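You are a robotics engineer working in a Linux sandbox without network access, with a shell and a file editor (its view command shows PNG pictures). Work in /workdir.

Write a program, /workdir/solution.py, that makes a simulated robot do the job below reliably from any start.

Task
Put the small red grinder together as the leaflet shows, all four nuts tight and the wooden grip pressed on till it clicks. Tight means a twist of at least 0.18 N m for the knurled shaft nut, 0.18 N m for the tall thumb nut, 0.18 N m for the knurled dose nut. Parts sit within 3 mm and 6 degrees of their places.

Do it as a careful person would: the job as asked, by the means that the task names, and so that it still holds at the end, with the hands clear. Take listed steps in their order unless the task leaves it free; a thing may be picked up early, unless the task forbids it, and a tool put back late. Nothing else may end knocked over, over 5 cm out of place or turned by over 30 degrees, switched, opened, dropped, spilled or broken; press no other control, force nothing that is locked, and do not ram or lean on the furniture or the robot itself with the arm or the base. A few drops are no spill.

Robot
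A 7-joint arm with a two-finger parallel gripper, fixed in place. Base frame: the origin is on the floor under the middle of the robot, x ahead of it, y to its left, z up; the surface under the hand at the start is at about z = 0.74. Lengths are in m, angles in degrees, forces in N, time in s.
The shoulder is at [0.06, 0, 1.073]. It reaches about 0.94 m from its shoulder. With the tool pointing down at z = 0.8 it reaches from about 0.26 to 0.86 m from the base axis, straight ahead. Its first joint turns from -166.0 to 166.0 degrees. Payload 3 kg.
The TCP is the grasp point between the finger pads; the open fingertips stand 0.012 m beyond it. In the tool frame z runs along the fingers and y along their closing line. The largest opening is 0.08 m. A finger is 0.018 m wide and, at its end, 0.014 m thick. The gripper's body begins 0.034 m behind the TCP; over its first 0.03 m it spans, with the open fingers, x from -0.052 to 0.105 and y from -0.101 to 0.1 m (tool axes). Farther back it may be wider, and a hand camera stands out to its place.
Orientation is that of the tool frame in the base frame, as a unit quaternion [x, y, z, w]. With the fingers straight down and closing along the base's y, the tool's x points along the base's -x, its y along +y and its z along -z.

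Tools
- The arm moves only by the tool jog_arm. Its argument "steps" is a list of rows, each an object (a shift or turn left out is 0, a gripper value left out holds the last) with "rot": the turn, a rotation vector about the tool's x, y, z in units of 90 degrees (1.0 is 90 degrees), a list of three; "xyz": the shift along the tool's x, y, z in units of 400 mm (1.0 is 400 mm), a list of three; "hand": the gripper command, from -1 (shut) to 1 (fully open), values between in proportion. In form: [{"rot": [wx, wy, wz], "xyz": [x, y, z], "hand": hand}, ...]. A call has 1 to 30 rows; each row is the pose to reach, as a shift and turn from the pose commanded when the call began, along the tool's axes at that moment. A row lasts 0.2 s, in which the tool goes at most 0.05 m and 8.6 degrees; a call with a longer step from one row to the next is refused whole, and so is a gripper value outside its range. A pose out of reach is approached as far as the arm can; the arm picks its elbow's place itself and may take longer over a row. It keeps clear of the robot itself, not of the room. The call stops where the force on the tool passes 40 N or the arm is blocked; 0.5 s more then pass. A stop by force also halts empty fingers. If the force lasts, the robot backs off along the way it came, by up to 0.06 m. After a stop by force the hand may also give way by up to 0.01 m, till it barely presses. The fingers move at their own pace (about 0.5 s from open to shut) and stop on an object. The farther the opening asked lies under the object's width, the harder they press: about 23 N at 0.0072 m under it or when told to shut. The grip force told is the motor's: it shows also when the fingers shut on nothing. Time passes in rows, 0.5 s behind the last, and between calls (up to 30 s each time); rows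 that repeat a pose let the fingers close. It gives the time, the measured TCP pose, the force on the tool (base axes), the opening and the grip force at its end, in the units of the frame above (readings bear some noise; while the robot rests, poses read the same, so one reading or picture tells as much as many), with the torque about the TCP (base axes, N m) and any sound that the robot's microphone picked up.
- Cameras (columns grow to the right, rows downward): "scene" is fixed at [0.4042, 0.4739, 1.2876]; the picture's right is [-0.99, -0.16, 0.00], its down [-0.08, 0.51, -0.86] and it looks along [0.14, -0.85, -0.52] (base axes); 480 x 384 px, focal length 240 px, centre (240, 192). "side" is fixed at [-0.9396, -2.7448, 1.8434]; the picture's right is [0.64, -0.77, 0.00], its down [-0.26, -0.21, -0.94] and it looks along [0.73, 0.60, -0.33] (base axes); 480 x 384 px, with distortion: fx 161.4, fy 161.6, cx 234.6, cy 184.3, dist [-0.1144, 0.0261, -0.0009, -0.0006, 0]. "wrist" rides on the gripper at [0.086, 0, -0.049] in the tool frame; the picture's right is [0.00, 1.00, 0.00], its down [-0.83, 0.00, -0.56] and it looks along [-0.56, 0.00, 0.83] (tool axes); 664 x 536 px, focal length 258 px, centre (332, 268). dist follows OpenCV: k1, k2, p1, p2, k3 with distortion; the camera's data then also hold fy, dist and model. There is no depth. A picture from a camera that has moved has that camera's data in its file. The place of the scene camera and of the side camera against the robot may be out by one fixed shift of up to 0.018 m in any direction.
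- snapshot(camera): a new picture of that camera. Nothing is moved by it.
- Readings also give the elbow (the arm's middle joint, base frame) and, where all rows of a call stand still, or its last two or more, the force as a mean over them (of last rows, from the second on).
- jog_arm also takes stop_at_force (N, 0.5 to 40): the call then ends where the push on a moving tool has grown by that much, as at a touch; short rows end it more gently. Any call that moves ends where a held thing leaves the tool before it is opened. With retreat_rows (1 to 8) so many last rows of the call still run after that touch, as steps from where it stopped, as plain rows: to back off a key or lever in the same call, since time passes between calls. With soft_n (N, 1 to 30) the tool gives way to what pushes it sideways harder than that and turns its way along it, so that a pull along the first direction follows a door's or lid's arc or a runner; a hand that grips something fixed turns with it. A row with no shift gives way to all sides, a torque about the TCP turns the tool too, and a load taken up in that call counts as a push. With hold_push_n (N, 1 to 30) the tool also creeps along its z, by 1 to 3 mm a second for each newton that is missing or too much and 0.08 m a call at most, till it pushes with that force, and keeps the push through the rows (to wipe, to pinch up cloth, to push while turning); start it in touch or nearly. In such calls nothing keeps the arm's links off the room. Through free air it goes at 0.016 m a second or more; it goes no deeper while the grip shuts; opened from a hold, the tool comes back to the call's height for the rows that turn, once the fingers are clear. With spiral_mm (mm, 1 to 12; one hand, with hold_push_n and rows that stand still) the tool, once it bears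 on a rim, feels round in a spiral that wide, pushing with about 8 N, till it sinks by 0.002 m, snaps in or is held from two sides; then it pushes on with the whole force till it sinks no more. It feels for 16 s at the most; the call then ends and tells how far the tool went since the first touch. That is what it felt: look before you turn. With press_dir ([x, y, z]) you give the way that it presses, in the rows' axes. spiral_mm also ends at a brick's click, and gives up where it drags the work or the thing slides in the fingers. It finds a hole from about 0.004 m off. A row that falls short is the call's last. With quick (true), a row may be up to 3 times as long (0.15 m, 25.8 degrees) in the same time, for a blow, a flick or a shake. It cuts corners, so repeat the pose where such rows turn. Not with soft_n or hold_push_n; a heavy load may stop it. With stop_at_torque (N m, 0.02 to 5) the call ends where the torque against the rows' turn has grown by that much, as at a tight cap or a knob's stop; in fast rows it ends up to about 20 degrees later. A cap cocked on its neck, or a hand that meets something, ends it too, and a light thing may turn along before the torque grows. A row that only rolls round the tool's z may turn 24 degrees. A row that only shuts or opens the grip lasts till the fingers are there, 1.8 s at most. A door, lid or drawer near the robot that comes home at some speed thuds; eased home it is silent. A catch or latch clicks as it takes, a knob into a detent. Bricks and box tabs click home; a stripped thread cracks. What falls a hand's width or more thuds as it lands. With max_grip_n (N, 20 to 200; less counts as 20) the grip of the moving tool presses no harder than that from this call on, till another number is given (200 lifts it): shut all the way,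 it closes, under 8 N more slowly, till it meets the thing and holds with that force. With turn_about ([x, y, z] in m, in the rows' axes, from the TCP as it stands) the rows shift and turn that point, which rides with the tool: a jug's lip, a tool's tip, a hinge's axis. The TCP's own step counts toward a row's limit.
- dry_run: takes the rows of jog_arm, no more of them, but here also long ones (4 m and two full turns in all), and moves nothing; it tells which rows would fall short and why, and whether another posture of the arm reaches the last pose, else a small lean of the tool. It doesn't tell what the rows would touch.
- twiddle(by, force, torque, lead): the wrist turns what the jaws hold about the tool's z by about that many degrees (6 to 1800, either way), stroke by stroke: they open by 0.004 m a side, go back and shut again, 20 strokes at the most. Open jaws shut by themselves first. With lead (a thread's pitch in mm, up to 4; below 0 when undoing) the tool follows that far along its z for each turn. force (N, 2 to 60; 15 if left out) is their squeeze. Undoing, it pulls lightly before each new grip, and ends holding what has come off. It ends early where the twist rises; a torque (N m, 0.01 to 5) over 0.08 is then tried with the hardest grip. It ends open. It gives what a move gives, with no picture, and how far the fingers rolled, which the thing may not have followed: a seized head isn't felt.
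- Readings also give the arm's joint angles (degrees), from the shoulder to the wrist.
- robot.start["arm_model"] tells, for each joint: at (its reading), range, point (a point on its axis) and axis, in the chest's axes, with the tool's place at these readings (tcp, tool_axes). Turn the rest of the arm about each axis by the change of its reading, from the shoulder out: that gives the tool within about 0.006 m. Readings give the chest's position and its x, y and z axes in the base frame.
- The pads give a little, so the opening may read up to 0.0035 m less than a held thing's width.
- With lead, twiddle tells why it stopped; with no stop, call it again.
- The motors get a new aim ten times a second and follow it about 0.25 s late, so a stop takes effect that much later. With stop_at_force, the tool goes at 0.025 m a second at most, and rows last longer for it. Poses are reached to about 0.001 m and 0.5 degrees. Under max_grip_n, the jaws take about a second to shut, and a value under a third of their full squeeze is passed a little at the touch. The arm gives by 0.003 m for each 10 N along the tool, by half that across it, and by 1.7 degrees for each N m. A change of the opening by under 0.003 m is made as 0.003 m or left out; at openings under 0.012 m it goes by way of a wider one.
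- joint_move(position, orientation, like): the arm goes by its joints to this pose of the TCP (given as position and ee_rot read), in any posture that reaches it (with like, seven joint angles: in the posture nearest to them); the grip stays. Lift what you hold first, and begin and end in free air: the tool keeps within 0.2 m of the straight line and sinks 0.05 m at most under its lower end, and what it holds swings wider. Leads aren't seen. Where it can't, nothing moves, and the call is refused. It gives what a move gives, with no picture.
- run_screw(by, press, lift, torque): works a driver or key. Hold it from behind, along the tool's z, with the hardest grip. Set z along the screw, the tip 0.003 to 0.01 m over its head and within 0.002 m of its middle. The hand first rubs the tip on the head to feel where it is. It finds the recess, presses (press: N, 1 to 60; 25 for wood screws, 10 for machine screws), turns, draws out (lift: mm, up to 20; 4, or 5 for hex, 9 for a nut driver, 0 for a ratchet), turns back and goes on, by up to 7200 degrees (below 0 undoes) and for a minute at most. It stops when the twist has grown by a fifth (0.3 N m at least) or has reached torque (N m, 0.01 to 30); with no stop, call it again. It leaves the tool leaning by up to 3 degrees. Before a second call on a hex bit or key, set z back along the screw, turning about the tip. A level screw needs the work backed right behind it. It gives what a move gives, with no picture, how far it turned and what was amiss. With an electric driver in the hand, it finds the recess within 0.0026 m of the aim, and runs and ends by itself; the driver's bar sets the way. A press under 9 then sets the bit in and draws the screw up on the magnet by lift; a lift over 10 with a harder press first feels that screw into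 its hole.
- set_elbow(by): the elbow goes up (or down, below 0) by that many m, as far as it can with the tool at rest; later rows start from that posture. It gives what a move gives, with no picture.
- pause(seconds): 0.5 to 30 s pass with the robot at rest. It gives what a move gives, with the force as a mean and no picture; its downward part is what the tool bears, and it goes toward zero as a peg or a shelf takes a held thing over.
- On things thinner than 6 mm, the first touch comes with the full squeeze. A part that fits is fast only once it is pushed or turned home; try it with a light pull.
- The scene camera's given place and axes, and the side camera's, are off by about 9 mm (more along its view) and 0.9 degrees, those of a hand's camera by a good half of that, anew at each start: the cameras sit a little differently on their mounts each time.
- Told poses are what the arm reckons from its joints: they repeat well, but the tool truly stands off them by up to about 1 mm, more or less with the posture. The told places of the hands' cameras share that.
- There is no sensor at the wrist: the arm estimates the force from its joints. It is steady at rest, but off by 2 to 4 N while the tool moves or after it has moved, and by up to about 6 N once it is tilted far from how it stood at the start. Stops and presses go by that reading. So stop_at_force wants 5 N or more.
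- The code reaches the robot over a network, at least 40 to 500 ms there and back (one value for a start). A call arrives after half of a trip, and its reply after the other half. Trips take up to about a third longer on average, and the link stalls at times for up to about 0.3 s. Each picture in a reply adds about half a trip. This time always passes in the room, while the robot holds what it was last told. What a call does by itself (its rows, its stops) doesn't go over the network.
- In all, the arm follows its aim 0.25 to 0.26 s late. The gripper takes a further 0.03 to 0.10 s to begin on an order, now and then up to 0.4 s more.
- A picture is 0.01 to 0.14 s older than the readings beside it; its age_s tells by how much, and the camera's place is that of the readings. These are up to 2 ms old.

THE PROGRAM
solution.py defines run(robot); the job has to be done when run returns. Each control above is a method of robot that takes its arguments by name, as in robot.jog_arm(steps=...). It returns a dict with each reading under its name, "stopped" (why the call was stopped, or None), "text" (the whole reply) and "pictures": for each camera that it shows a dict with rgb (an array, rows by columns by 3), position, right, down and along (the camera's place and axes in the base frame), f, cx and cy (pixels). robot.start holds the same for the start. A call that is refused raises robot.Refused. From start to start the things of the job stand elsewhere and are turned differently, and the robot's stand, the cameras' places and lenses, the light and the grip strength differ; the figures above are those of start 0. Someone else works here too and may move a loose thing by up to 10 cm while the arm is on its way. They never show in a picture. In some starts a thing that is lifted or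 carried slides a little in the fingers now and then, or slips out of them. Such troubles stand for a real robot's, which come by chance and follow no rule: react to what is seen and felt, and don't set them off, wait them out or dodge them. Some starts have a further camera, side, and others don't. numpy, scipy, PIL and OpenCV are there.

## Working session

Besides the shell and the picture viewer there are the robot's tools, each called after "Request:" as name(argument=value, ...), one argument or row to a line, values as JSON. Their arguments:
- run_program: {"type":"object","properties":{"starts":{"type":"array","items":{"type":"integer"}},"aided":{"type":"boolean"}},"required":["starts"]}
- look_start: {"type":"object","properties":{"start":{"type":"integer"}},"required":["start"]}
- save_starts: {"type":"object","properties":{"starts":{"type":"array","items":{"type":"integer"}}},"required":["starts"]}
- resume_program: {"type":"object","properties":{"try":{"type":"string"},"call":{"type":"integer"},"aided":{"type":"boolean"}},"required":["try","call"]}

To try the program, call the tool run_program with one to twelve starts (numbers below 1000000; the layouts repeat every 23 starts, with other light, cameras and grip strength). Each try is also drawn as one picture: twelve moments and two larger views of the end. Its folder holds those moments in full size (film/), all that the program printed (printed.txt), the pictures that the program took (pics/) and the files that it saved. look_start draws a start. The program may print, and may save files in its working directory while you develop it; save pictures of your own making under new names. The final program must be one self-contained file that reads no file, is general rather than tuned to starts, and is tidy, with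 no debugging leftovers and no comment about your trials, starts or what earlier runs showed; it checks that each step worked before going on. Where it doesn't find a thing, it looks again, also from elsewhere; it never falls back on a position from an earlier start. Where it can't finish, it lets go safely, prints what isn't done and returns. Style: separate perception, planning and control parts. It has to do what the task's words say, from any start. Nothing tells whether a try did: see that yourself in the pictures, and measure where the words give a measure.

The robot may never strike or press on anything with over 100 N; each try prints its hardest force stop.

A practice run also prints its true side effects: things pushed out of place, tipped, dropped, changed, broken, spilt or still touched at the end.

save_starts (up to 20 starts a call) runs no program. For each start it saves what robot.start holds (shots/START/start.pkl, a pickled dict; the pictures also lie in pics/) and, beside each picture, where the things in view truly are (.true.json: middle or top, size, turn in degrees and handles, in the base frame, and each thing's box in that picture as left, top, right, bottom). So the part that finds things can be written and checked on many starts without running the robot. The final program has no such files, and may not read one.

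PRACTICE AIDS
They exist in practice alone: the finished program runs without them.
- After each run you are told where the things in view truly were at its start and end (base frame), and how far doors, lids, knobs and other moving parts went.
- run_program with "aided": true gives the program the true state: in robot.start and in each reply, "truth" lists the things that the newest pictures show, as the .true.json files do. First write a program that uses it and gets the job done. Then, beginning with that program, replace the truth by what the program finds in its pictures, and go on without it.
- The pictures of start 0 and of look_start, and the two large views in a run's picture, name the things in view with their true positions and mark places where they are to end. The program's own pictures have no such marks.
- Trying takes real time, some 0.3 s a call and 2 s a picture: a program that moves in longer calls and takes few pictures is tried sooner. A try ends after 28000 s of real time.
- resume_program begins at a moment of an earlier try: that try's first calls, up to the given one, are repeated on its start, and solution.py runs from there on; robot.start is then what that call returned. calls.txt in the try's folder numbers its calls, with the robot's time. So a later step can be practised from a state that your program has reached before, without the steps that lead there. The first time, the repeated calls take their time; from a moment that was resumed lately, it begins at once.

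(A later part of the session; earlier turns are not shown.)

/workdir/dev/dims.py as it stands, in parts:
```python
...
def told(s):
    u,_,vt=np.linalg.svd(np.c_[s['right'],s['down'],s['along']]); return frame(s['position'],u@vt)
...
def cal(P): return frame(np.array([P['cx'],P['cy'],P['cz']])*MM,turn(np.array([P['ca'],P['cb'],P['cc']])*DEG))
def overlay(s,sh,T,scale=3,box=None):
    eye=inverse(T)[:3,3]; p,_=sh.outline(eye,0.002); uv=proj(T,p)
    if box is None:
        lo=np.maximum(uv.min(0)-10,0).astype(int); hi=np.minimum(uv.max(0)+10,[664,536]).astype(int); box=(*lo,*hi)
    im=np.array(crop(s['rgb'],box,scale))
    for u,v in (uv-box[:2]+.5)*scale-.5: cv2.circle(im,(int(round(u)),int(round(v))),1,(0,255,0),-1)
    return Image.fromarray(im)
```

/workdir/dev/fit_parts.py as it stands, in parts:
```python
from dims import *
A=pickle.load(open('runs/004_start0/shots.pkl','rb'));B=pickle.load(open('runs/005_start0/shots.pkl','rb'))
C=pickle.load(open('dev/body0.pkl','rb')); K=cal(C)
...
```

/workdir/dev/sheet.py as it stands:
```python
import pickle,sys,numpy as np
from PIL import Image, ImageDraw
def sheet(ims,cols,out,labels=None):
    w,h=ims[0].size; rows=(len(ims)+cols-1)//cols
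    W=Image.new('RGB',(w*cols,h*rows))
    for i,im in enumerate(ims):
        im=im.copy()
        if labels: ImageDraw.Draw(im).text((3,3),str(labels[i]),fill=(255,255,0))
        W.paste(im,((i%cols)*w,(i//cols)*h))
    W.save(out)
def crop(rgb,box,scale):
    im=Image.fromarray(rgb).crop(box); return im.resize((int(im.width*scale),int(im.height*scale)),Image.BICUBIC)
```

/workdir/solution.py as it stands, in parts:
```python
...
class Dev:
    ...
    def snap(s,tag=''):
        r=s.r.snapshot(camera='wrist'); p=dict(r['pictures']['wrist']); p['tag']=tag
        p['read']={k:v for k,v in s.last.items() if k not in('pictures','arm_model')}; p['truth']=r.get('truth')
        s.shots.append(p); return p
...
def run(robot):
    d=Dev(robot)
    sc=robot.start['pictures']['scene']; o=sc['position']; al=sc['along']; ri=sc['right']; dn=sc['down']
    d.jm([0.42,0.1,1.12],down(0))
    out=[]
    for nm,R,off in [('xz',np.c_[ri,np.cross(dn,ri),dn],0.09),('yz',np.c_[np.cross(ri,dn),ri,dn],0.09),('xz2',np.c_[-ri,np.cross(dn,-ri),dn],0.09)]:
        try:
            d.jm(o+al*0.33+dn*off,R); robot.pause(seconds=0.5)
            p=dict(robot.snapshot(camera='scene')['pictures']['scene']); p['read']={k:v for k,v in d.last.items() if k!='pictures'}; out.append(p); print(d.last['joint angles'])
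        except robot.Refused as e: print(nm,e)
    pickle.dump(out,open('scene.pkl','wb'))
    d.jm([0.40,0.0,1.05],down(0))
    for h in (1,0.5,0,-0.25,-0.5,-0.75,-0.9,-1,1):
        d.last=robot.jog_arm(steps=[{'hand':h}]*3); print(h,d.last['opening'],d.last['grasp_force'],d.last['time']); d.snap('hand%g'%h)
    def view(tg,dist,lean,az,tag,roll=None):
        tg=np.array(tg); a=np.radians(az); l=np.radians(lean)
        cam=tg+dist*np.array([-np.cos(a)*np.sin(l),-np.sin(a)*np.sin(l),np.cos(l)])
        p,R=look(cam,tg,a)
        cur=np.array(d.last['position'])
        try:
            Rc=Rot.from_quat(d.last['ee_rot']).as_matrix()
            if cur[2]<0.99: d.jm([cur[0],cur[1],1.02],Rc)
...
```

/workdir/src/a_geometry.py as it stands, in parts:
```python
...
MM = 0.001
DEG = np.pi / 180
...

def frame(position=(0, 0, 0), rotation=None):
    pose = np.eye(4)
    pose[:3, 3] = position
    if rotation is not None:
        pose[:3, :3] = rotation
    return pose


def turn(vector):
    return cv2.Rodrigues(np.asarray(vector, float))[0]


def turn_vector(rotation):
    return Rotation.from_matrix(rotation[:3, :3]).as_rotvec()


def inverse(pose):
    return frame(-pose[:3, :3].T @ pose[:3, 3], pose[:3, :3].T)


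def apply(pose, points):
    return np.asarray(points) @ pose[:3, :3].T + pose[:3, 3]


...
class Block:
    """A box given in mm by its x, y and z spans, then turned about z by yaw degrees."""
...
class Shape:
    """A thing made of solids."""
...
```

View /workdir/v/b.png

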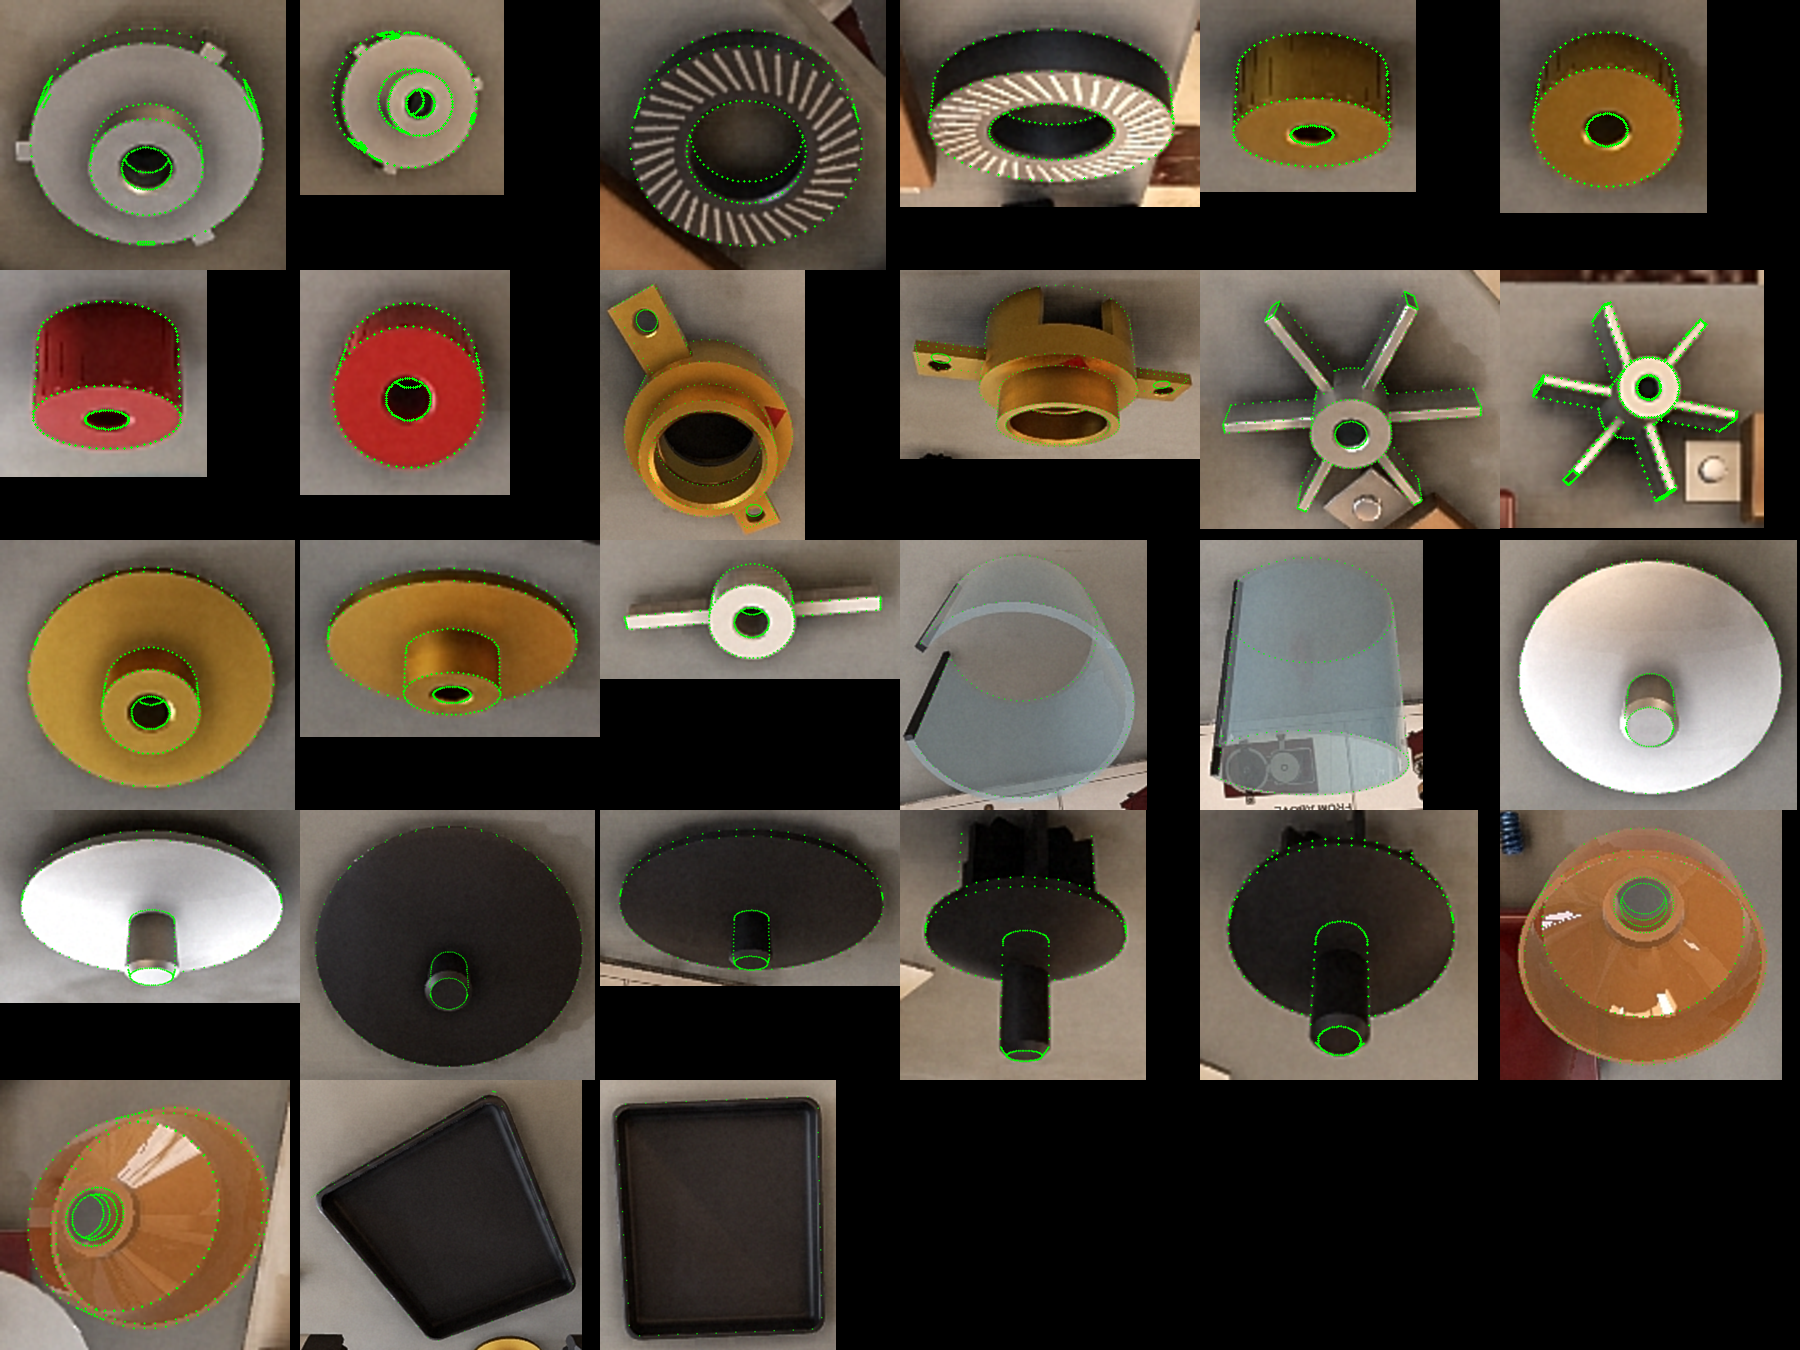

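```bash
cd /workdir
cat > dev/arm0.py <<'EOF'
import pickle,time
np.set_printoptions(precision=2,suppress=True,linewidth=160)
def down(az,tilt=0): return turn(Z*az*DEG)@turn(-Y*tilt*DEG)@np.diag([-1.,1,-1])
class A:
    def __init__(s,robot):
        s.r=robot; s.last=robot.start; s.cmd=s.meas(); s.shots=[]
    def meas(s): return frame(s.last['position'],Rotation.from_quat(s.last['ee_rot']).as_matrix())
    def rep(s,tag):
        l=s.last; m=s.meas()
        extra=[x for x in l['text'].split('\n') if x.split(':')[0] not in('time','position','ee_rot','force','ft_torque','opening','grasp_force','joint angles','elbow','chest position','chest axes',"joints allow a turn about the tool's z of")]
        print(f"{tag} t={l['time']} z={m[2,3]*1000-740:.1f} err={(m[:3,3]-s.cmd[:3,3])*1000} rot={turn_vector(m[:3,:3]@s.cmd[:3,:3].T)/DEG} F={l['force']} M={l['ft_torque']} o={l['opening']*1000:.1f} g={l['grasp_force']}",extra or '')
    def jm(s,p,R,like=None,tag=None):
        kw={} if like is None else {'like':list(map(float,like))}
        s.last=s.r.joint_move(position=[float(v) for v in p],orientation=Rotation.from_matrix(R).as_quat().tolist(),**kw); s.cmd=frame(p,R)
        if tag: s.rep(tag)
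    def go(s,p=None,R=None,step=0.04,hold=0,hand=None,tag=None,**kw):
        T=frame(s.cmd[:3,3] if p is None else p,s.cmd[:3,:3] if R is None else R)
        d=inverse(s.cmd)@T; v=turn_vector(d); n=int(max(1,np.ceil(np.linalg.norm(d[:3,3])/step),np.ceil(np.linalg.norm(v)/(8*DEG))))
        rows=[{'xyz':(d[:3,3]*min(k,n)/n/0.4).tolist(),'rot':(v*min(k,n)/n/(np.pi/2)).tolist()} for k in range(1,n+1+hold)]
        if hand is not None:
            for r in rows: r['hand']=hand/40-1
        s.last=s.r.jog_arm(steps=rows,**kw); s.cmd=T
        if tag: s.rep(tag)
        if s.last['stopped']: s.cmd=s.meas()
    def by(s,d,**kw): s.go(s.cmd[:3,3]+np.array(d)*MM,**kw)
    def sync(s): s.cmd=s.meas()
    def snap(s,tag=''):
        r=s.r.snapshot(camera='wrist'); p=dict(r['pictures']['wrist']); p['tag']=tag
        p['read']={k:v for k,v in s.last.items() if k not in('pictures','arm_model')}; p['truth']=r.get('truth')
        s.shots.append(p); pickle.dump(s.shots,open('shots.pkl','wb')); return p
    def truth(s,name):
        for t in s.shots[-1]['truth'] if s.shots else s.r.start['truth']:
            if name in t['name']:
                print('   truth',t['name'],apply(inverse(BODY),t['centre'])*1000,'yaw',t['yaw']-135,'tilt',t['tilt'],t['size'])
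    def fly(s,p,R,h=1.0):
        c=s.cmd[:3,3]
        if c[2]<h: s.go([c[0],c[1],h])
        s.jm([p[0],p[1],h],R); s.go([p[0],p[1],p[2]+0.02]); s.go(p,step=0.01)
BODY=frame([0.5265,-0.2865,0.74],turn(Z*134.9*DEG))
def B(x,y,z): return apply(BODY,np.array([x,y,z])*MM)
def W(x,y,z): return np.array([x,y,z+740])*MM
EOF
cat > dev/e3.py <<'EOF'
def run(robot):
    a=A(robot)
    R=down(-20)
    a.jm([0.607,-0.126,1.0],R,tag='jm')
    a.go(hand=45,tag='hand')
    a.go(W(607.1,-126.2,60),tag='go'); a.last=robot.pause(seconds=0.5); a.rep('pause')
    for d in ([0.3,0,0],[0.3,0,0],[0.3,0,0],[-0.3,0,0],[-0.3,0,0],[-0.3,0,0],[0,.5,0],[0,-.5,0]): a.by(d,tag='tiny')
    a.go(W(607.1,-126.2,21),step=0.01,tag='down')
    a.go(hand=0,tag='shut'); a.by([0,0,40],tag='lift'); a.snap('carrier'); a.truth('carrier')
    R=down(-45)
    a.fly(B(0,0,174+21+4),R); a.rep('above'); a.snap('above'); a.truth('carrier')
    a.go(B(0,0,145+21-3),stop_at_force=6,tag='insert'); a.snap('in'); a.truth('carrier')
    a.go(hold=2,tag='still')
    a.go(hand=40,tag='open'); a.by([0,0,40],tag='up'); a.snap('done'); a.truth('carrier')
    # ring
    a.go(hand=64)
    a.fly(W(588.8,140.7,14),down(45)); a.rep('ring')
    a.go(hand=0,tag='shut'); a.by([0,0,40],tag='lift'); a.snap('ring'); a.truth('ring')
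    a.fly(B(0,0,174+14+4),R); a.rep('above'); a.snap('above'); a.truth('ring')
    a.go(B(0,0,153+14-3),stop_at_force=6,tag='insert'); a.snap('in'); a.truth('ring')
    a.go(hand=60,tag='open'); a.by([0,0,40],tag='up'); a.snap('done'); a.truth('ring')
    # nut
    a.go(hand=46)
    a.fly(W(788.1,-249,16),down(-20)); a.rep('nut')
    a.go(hand=0,tag='shut'); a.by([0,0,40],tag='lift'); a.snap('nut'); a.truth('shaft')
    a.fly(B(0,0,174+16+4),R); a.rep('above'); a.snap('above'); a.truth('shaft')
    a.go(B(0,0,162+16-3),stop_at_force=6,tag='insert'); a.snap('in'); a.truth('shaft')
    for k in range(4):
        a.last=robot.twiddle(by=1080,force=20,torque=0.3,lead=1.25); a.rep('twiddle'); print(a.last['joint angles'],{k:v for k,v in a.last.items() if k not in ('text','truth','pictures')} if k==0 else ''); a.sync(); a.snap('tw'); a.truth('shaft')
EOF
cat src/a_geometry.py dev/arm0.py dev/e3.py > solution.py
```

```text
(no output)
```

Request:
run_program(
  starts=[0],
  aided=true,
)

```text
start 0: the program ran to its end; ended at 272 s after 68 calls; force stops 1, the hardest at 116 N; side effects: none; picture: runs/006_start0/film.png
truly, at the start (base frame, m): burr carrier middle [0.608, -0.125, 0.747], turned 149.0 degrees; burr ring middle [0.589, 0.141, 0.744], turned 45.0 degrees; coil spring middle [0.673, 0.119, 0.747], turned -70.0 degrees; burr housing middle [0.786, 0.099, 0.765], turned -153.0 degrees; amber hopper middle [0.663, -0.304, 0.789], turned -133.0 degrees; finger guard middle [0.83, -0.152, 0.778], turned -142.0 degrees; large hopper lid middle [0.498, -0.509, 0.755], turned 138.0 degrees; doser star middle [0.447, -0.035, 0.75], turned 35.0 degrees; dose plate middle [0.332, -0.395, 0.747], turned -131.0 degrees; doser sweeper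 middle [0.143, -0.379, 0.746], turned -155.0 degrees; doser glass middle [0.322, -0.661, 0.779], turned 105.0 degrees; small doser lid middle [0.058, -0.482, 0.755], turned -107.0 degrees; grounds tray middle [0.258, -0.302, 0.748], turned -132.0 degrees; knurled shaft nut middle [0.788, -0.249, 0.747], turned 52.0 degrees; tall thumb nut middle [0.562, -0.184, 0.752], turned 13.0 degrees; tall thumb nut middle [0.63, 0.191, 0.751], turned -114.0 degrees
truly, at the end (base frame, m): burr carrier middle [0.529, -0.286, 0.892], turned 124.0 degrees; burr ring middle [0.588, 0.14, 0.744], turned 45.0 degrees; coil spring middle [0.673, 0.119, 0.747], turned -70.0 degrees; burr housing middle [0.786, 0.099, 0.765], turned -153.0 degrees; amber hopper middle [0.663, -0.304, 0.789], turned -133.0 degrees; finger guard middle [0.83, -0.153, 0.778], turned -143.0 degrees; large hopper lid middle [0.498, -0.509, 0.755], turned 138.0 degrees; doser star middle [0.447, -0.035, 0.75], turned 35.0 degrees; dose plate middle [0.332, -0.395, 0.747], turned -131.0 degrees; doser sweeper middle [0.143, -0.379, 0.746], turned -155.0 degrees; doser glass middle [0.322, -0.661, 0.779], turned 105.0 degrees; small doser lid middle [0.058, -0.482, 0.755], turned -107.0 degrees; grounds tray middle [0.258, -0.302, 0.748], turned -132.0 degrees; knurled shaft nut middle [0.527, -0.286, 0.907], turned 172.0 degrees; tall thumb nut middle [0.562, -0.184, 0.752], turned 13.0 degrees; tall thumb nut middle [0.63, 0.191, 0.751], turned -114.0 degrees
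21  0.09  0.23] F=[2.7, 1.4, 1.3] M=[-0.04, 0.32, -0.11] o=27.4 g=22.8 ['stops so far: 1, the hardest at 116 N', "stopped in row 1: the force on the tool changed by as much as was asked; the commanded pose now lies on the row's line, as far along as the tool got"]
   truth knurled shaft nut [  0.    -0.71 176.  ] yaw -113.0 tilt 0 [0.03, 0.03, 0.014]
twiddle t=137.2 z=182.7 err=[ 0.1 -0.3 -2.4] rot=[  0.14  -0.12 -91.07] F=[-1.0, -1.1, 2.0] M=[0.05, 0.15, 0.02] o=42.6 g=0.0 ['mean force: [-0.97, -1.12, 2.08]', 'stops so far: 1, the hardest at 116 N', 'fingers rolled: 990.0', 'strokes: 7']
[-8.7, 12.9, -23.0, 127.1, 7.8, 41.4, 98.9] {'stopped': None, 'time': 137.2, 'position': [0.5266, -0.2865, 0.9227], 'ee_rot': [0.927, 0.376, 0.0, -0.001], 'force': [-1.0, -1.1, 2.0], 'mean force': [-0.97, -1.12, 2.08], 'ft_torque': [0.05, 0.15, 0.02], 'opening': 0.0426, 'grasp_force': 0.0, 'joint angles': [-8.7, 12.9, -23.0, 127.1, 7.8, 41.4, 98.9], 'elbow': [0.1981, -0.0539, 1.364], 'chest position': [0.0001, -0.0, 1.0729], 'chest axes': [[1.0, 0.0, 0.0], [0.0, 1.0, 0.0], [0.0, 0.0, 1.0]], 'stops so far': '1, the hardest at 116 N', 'fingers rolled': 990.0, 'strokes': 7}
   truth knurled shaft nut [  0.    -0.71 173.  ] yaw -23.0 tilt 0 [0.03, 0.03, 0.014]
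twiddle t=206.0 z=179.1 err=[ 0.   0.  -3.6] rot=[-0.83  0.53 -1.59] F=[1.1, -0.6, -0.3] M=[0.23, 0.28, -0.21] o=42.6 g=0.2 ['mean force: [1.01, -0.62, -0.38]', 'stops so far: 1, the hardest at 116 N', 'fingers rolled: 1080.0', 'strokes: 7']
[-5.1, 13.7, -26.4, 127.1, 7.8, 41.0, 100.6] 
   truth knurled shaft nut [  0.    -0.71 169.  ] yaw -25.0 tilt 0 [0.03, 0.03, 0.014]
twiddle t=260.8 z=177.1 err=[ 0.1  0.3 -2. ] rot=[  0.19   1.33 104.43] F=[1.1, 0.8, -1.9] M=[-0.09, 0.2, 0.07] o=42.6 g=0.1 ['mean force: [0.98, 0.78, -1.74]', 'stops so far: 1, the hardest at 116 N', 'fingers rolled: 660.0', 'strokes: 6', 'stopped: the twist at the wrist rose to the torque asked for']
[-16.8, 12.6, -14.6, 127.9, 3.4, 39.2, -0.6] 
   truth knurled shaft nut [  0.    -0.71 167.  ] yaw 37.0 tilt 0 [0.03, 0.03, 0.014]
twiddle t=272.1 z=177.1 err=[0. 0. 0.] rot=[ 0.45 -0.49  0.59] F=[-0.3, 0.5, 1.0] M=[0.1, -0.02, -0.03] o=42.6 g=0.1 ['mean force: [-0.31, 0.49, 1.01]', 'stops so far: 1, the hardest at 116 N', 'fingers rolled: 0.0', 'strokes: 2', 'stopped: the twist at the wrist rose to the torque asked for']
[-17.1, 12.6, -14.3, 127.9, 4.3, 39.2, -2.0] 
   truth knurled shaft nut [  0.    -0.71 167.  ] yaw 37.0 tilt 0 [0.03, 0.03, 0.014]
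```

```bash
cd /workdir; cut -c1-330 runs/006_start0/printed.txt | head -56; sed -n 30,48p runs/006_start0/calls.txt
```

```text
jm t=2.5 z=260.0 err=[-0.7 -1.2  0. ] rot=[-0.07  0.25 -0.04] F=[1.1, -0.5, -1.2] M=[0.26, 0.13, -0.08] o=79.9 g=0.1 
hand t=4.3 z=259.9 err=[ 0.1  0.2 -0.1] rot=[-0.07  0.25 -0.04] F=[0.4, -1.3, -0.9] M=[0.33, 0.04, -0.03] o=44.9 g=0.0 ['mean force: [0.99, -0.61, -1.05]']
go t=6.1 z=60.0 err=[0.4 0.2 0. ] rot=[ 0.11 -0.02 -0.04] F=[0.7, -0.1, 1.7] M=[0.04, 0.25, -0.05] o=44.9 g=0.0 
pause t=7.3 z=59.9 err=[ 0.2  0.3 -0.1] rot=[ 0.    0.   -0.04] F=[1.3, 0.1, 1.7] M=[0.09, 0.27, -0.06] o=44.9 g=0.1 ['mean force: [1.32, 0.12, 1.6]']
tiny t=8.1 z=59.9 err=[-0.1  0.3 -0.1] rot=[ 0.    0.   -0.04] F=[1.3, 0.1, 1.6] M=[0.1, 0.28, -0.06] o=44.9 g=0.0 
tiny t=8.9 z=59.9 err=[-0.4  0.3 -0.1] rot=[ 0.    0.   -0.04] F=[1.3, 0.0, 1.6] M=[0.1, 0.27, -0.06] o=44.9 g=0.0 
tiny t=9.7 z=60.1 err=[-0.2 -0.1  0.1] rot=[ 0.    0.   -0.04] F=[0.1, 0.8, 0.3] M=[-0.04, 0.11, -0.04] o=44.9 g=0.1 
tiny t=10.6 z=60.2 err=[0.1 0.  0.2] rot=[ 0.    0.   -0.04] F=[0.1, 0.8, 0.3] M=[-0.04, 0.11, -0.04] o=44.9 g=0.0 
tiny t=11.4 z=60.2 err=[0.4 0.  0.2] rot=[ 0.    0.   -0.04] F=[0.1, 0.7, 0.3] M=[-0.03, 0.1, -0.04] o=44.9 g=0.0 
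tiny t=12.2 z=60.4 err=[-0.1 -0.2  0.4] rot=[ 0.    0.   -0.04] F=[0.0, 1.7, 0.6] M=[0.01, 0.08, -0.06] o=44.9 g=0.1 
tiny t=13.0 z=60.2 err=[-0.4  0.2  0.2] rot=[ 0.    0.   -0.04] F=[0.8, 1.0, 0.4] M=[0.11, 0.22, -0.02] o=44.9 g=0.1 
tiny t=13.8 z=60.3 err=[-0.1 -0.2  0.3] rot=[ 0.11 -0.02 -0.04] F=[1.5, 0.8, 0.1] M=[-0.03, 0.29, -0.16] o=44.9 g=0.0 
down t=15.2 z=20.9 err=[-0.5 -0.1 -0.1] rot=[ 0.    0.   -0.04] F=[-1.5, -1.7, 3.3] M=[0.23, -0.02, 0.05] o=44.9 g=0.1 
shut t=16.8 z=21.4 err=[-0.4  0.   0.4] rot=[ 0.    0.   -0.04] F=[1.0, -2.4, 4.1] M=[0.16, 0.15, -0.02] o=22.8 g=23.1 ['mean force: [0.57, -2.12, 3.7]']
lift t=17.9 z=61.1 err=[-0.4  0.5  0.1] rot=[ 0.    0.   -0.04] F=[-0.8, 0.6, -1.3] M=[0.11, 0.13, -0.09] o=22.8 g=23.5 
   truth burr carrier [  56.87 -171.73   48.  ] yaw 14.0 tilt 1 [0.052, 0.054, 0.015]
above t=24.6 z=199.6 err=[-0.1  0.   0.6] rot=[ 0.04  0.11 -0.03] F=[2.4, 0.0, 1.8] M=[0.11, 0.31, -0.06] o=22.8 g=22.9 
   truth burr carrier [ -0.7   -1.42 186.  ] yaw -11.0 tilt 1 [0.052, 0.054, 0.015]
insert t=27.1 z=166.5 err=[-0.1  0.   3.5] rot=[-0.06  0.15 -0.03] F=[-2.2, 0.3, 1.6] M=[0.03, -0.03, 0.08] o=22.8 g=23.3 ["stopped in row 1: the force on the tool changed by as much as was asked; the commanded pose now lies on the row's line, as far along as the tool got"]
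   truth burr carrier [ -0.7   -1.42 153.  ] yaw -11.0 tilt 1 [0.052, 0.054, 0.015]
still t=28.5 z=166.5 err=[0. 0. 0.] rot=[ 0.11 -0.04 -0.  ] F=[-1.9, 0.0, 1.3] M=[0.03, -0.03, 0.09] o=22.8 g=23.2 ['mean force: [-1.92, 0.08, 1.33]']
open t=29.5 z=166.5 err=[0. 0. 0.] rot=[ 0.11 -0.04 -0.  ] F=[-1.9, 0.0, 1.3] M=[0.05, -0.04, 0.09] o=39.6 g=0.0 ['mean force: [-1.85, 0.0, 1.24]']
up t=30.6 z=206.5 err=[0.  0.2 0. ] rot=[0. 0. 0.] F=[0.1, -0.7, -1.5] M=[0.28, 0.06, -0.03] o=39.6 g=0.1 
   truth burr carrier [ -0.7   -1.42 152.  ] yaw -11.0 tilt 0 [0.052, 0.054, 0.015]
ring t=39.2 z=28.4 err=[ 0.9  0.  14.4] rot=[-1.19 -2.23 -0.59] F=[-12.8, -0.6, 32.0] M=[-0.92, -0.97, -0.37] o=62.0 g=0.0 
shut t=40.1 z=22.3 err=[ 1.7 -2.9  8.3] rot=[-1.24 -1.5  -0.59] F=[-1.8, 1.0, 3.6] M=[-0.05, 0.01, -0.14] o=34.0 g=0.6 ['mean force: [-9.29, -2.51, 30.47]', 'stops so far: 1, the hardest at 116 N', 'stopped in row 1: the force on the tool passed its limit at 116 N (the readings are from after the stop); the commanded pose is now
lift t=41.1 z=61.7 err=[-0.3  0.3 -0.6] rot=[ 0.04 -0.11  0.05] F=[-0.1, -2.1, 0.7] M=[0.35, 0.11, -0.09] o=34.0 g=0.1 ['stops so far: 1, the hardest at 116 N']
   truth burr ring [ 258.7  -344.62    4.  ] yaw -90.0 tilt 0 [0.05, 0.05, 0.009]
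   truth coil spring [ 183.82 -390.      7.  ] yaw -205.0 tilt 90 [0.014, 0.014, 0.022]
above t=48.4 z=192.4 err=[-0.4  0.3  0.4] rot=[-0.17  0.19  0.08] F=[2.2, -0.2, 1.9] M=[0.07, 0.22, 0.05] o=34.0 g=0.0 ['stops so far: 1, the hardest at 116 N']
   truth burr ring [ 258.7  -344.62    4.  ] yaw -90.0 tilt 0 [0.05, 0.05, 0.009]
   truth coil spring [ -30.9 -123.8    7. ] yaw 1.0 tilt 90 [0.014, 0.014, 0.022]
   truth coil spring [ 183.82 -390.      7.  ] yaw -205.0 tilt 90 [0.014, 0.014, 0.022]
insert t=50.8 z=165.6 err=[0.3 0.5 1.6] rot=[-0.11  0.04  0.08] F=[0.8, -0.6, -0.3] M=[0.03, 0.2, -0.03] o=34.0 g=0.0 ['stops so far: 1, the hardest at 116 N', "stopped in row 1: the force on the tool changed by as much as was asked; the commanded pose now lies on the row's line, as far along as the tool got"]
   truth burr ring [ 258.7  -344.62    4.  ] yaw -90.0 tilt 0 [0.05, 0.05, 0.009]
   truth coil spring [ -30.9 -123.8    7. ] yaw 1.0 tilt 90 [0.014, 0.014, 0.022]
   truth coil spring [ 183.82 -390.      7.  ] yaw -205.0 tilt 90 [0.014, 0.014, 0.022]
open t=56.6 z=165.5 err=[-0.1 -0.2 -0.1] rot=[0. 0. 0.] F=[-0.3, -0.8, -0.5] M=[0.01, 0.18, -0.05] o=50.2 g=0.1 ['mean force: [-0.33, -0.74, -0.5]', 'stops so far: 1, the hardest at 116 N']
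up t=57.7 z=205.6 err=[ 0.2 -0.5  0. ] rot=[0. 0. 0.] F=[-0.6, 0.7, -1.4] M=[0.1, 0.13, -0.14] o=60.1 g=0.1 ['stops so far: 1, the hardest at 116 N']
   truth burr ring [ 258.7  -344.62    4.  ] yaw -90.0 tilt 0 [0.05, 0.05, 0.009]
   truth coil spring [ -30.9 -123.8    7. ] yaw 1.0 tilt 90 [0.014, 0.014, 0.022]
   truth coil spring [ 183.82 -390.      7.  ] yaw -205.0 tilt 90 [0.014, 0.014, 0.022]
nut t=65.9 z=16.2 err=[0.3 0.  0.2] rot=[-0.11  0.02  0.08] F=[1.3, 0.5, 2.7] M=[-0.01, 0.15, -0.07] o=45.9 g=0.0 ['stops so far: 1, the hardest at 116 N']
shut t=67.4 z=15.7 err=[ 0.   0.3 -0.3] rot=[-0.09  0.13  0.08] F=[0.9, 1.0, 1.5] M=[0.0, 0.07, -0.09] o=27.4 g=22.8 ['mean force: [0.93, 0.9, 1.57]', 'stops so far: 1, the hardest at 116 N']
lift t=68.4 z=56.2 err=[-0.2  0.4  0.2] rot=[-0.07  0.25  0.08] F=[0.6, -0.3, -1.6] M=[0.06, 0.23, -0.13] o=27.4 g=22.7 ['stops so far: 1, the hardest at 116 N']
   truth knurled shaft nut [-158.02 -211.7    47.  ] yaw -89.0 tilt 0 [0.03, 0.03, 0.014]
above t=75.3 z=194.4 err=[0.2 0.4 0.4] rot=[-0.21  0.09  0.23] F=[0.8, 0.8, 1.2] M=[-0.07, 0.07, -0.13] o=27.4 g=22.8 ['stops so far: 1, the hardest at 116 N']
   truth knurled shaft nut [  0.    -0.71 186.  ] yaw -113.0 tilt 0 [0.03, 0.03, 0.014]
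insert t=76.9 z=185.1 err=[ 0.   0.3 10.1] rot=[-0.21  0.09  0.23] F=[2.7, 1.4, 1.3] M=[-0.04, 0.32, -0.11] o=27.4 g=22.8 ['stops so far: 1, the hardest at 116 N', "stopped in row 1: the force on the tool changed by as much as was asked; the commanded pose now lies on the row's line, as far along as the tool got"]
   truth knurled shaft nut [  0.    -0.71 176.  ] yaw -113.0 tilt 0 [0.03, 0.03, 0.014]
twiddle t=137.2 z=182.7 err=[ 0.1 -0.3 -2.4] rot=[  0.14  -0.12 -91.07] F=[-1.0, -1.1, 2.0] M=[0.05, 0.15, 0.02] o=42.6 g=0.0 ['mean force: [-0.97, -1.12, 2.08]', 'stops so far: 1, the hardest at 116 N', 'fingers rolled: 990.0', 'strokes: 7']
[-8.7, 12.9, -23.0, 127.1, 7.8, 41.4, 98.9] {'stopped': None, 'time': 137.2, 'position': [0.5266, -0.2865, 0.9227], 'ee_rot': [0.927, 0.376, 0.0, -0.001], 'force': [-1.0, -1.1, 2.0], 'mean force': [-0.97, -1.12, 2.08], 'ft_torque': [0.05, 0.15, 0.02], 'opening': 0.0426, 'grasp_force': 0.0, 'joint angles': [-8.7, 12.9, -23.0, 127
   truth knurled shaft nut [  0.    -0.71 173.  ] yaw -23.0 tilt 0 [0.03, 0.03, 0.014]
twiddle t=206.0 z=179.1 err=[ 0.   0.  -3.6] rot=[-0.83  0.53 -1.59] F=[1.1, -0.6, -0.3] M=[0.23, 0.28, -0.21] o=42.6 g=0.2 ['mean force: [1.01, -0.62, -0.38]', 'stops so far: 1, the hardest at 116 N', 'fingers rolled: 1080.0', 'strokes: 7']
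[-5.1, 13.7, -26.4, 127.1, 7.8, 41.0, 100.6] 
   truth knurled shaft nut [  0.    -0.71 169.  ] yaw -25.0 tilt 0 [0.03, 0.03, 0.014]
30 35.4 s joint_move
31 38.0 s jog_arm
32 39.2 s jog_arm
33 40.1 s jog_arm
34 41.1 s jog_arm
35 41.2 s snapshot
36 42.9 s jog_arm
37 45.5 s joint_move
38 47.2 s jog_arm
39 48.4 s jog_arm
40 48.5 s snapshot
41 50.8 s jog_arm
42 50.9 s snapshot
43 56.6 s jog_arm
44 57.7 s jog_arm
45 57.8 s snapshot
46 59.1 s jog_arm
47 60.1 s jog_arm
48 62.8 s joint_move
```

```bash
cd /workdir
cat > dev/fit_fing.py <<'EOF'
from dims import *
A=pickle.load(open('runs/004_start0/shots.pkl','rb'));B=pickle.load(open('runs/005_start0/shots.pkl','rb'))
C=pickle.load(open('dev/body0.pkl','rb')); K=cal(C)
Ms=[inverse(frame(s['read']['position'],Rotation.from_quat(s['read']['ee_rot']).as_matrix()))@told(s) for s in B[:9]+A+B[9:]]
p=np.array([m[:3,3] for m in Ms])*1000; print(p[:9].mean(0),p[:9].std(0),p.mean(0),p.std(0)); Rm=Rotation.from_matrix([m[:3,:3] for m in Ms]).mean().as_matrix(); print(Rm.round(5).tolist())
M=frame(p[:9].mean(0)/1000,Rm)
ims=[]
for i in (0,3,7):
    h=B[i]['read']['opening']*500
    sh=Shape(*[Block((-w,w),(s*(h+a),s*(h+b)),z) for s in(1,-1) for w,a,b,z in((9,0,14,(-9,12)),(10,7,21,(-21,-9)),(11,12,27,(-34,-21)))],Block((-21,21),(-102,102),(-34,-60)))
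    ims.append(overlay(B[i],sh,inverse(M@K),2.6,(40,330,624,536)))
sheet(ims,1,'v/a.png')
EOF
python3 dev/fit_fing.py
```

```text
[ 86.799   0.444 -48.101] [0.    0.031 0.   ] [ 86.913   0.322 -48.21 ] [0.28  0.281 0.372]
[[-0.00042, -0.82714, -0.56199], [1.0, -2e-05, -0.00072], [0.00059, -0.56199, 0.82714]]
```

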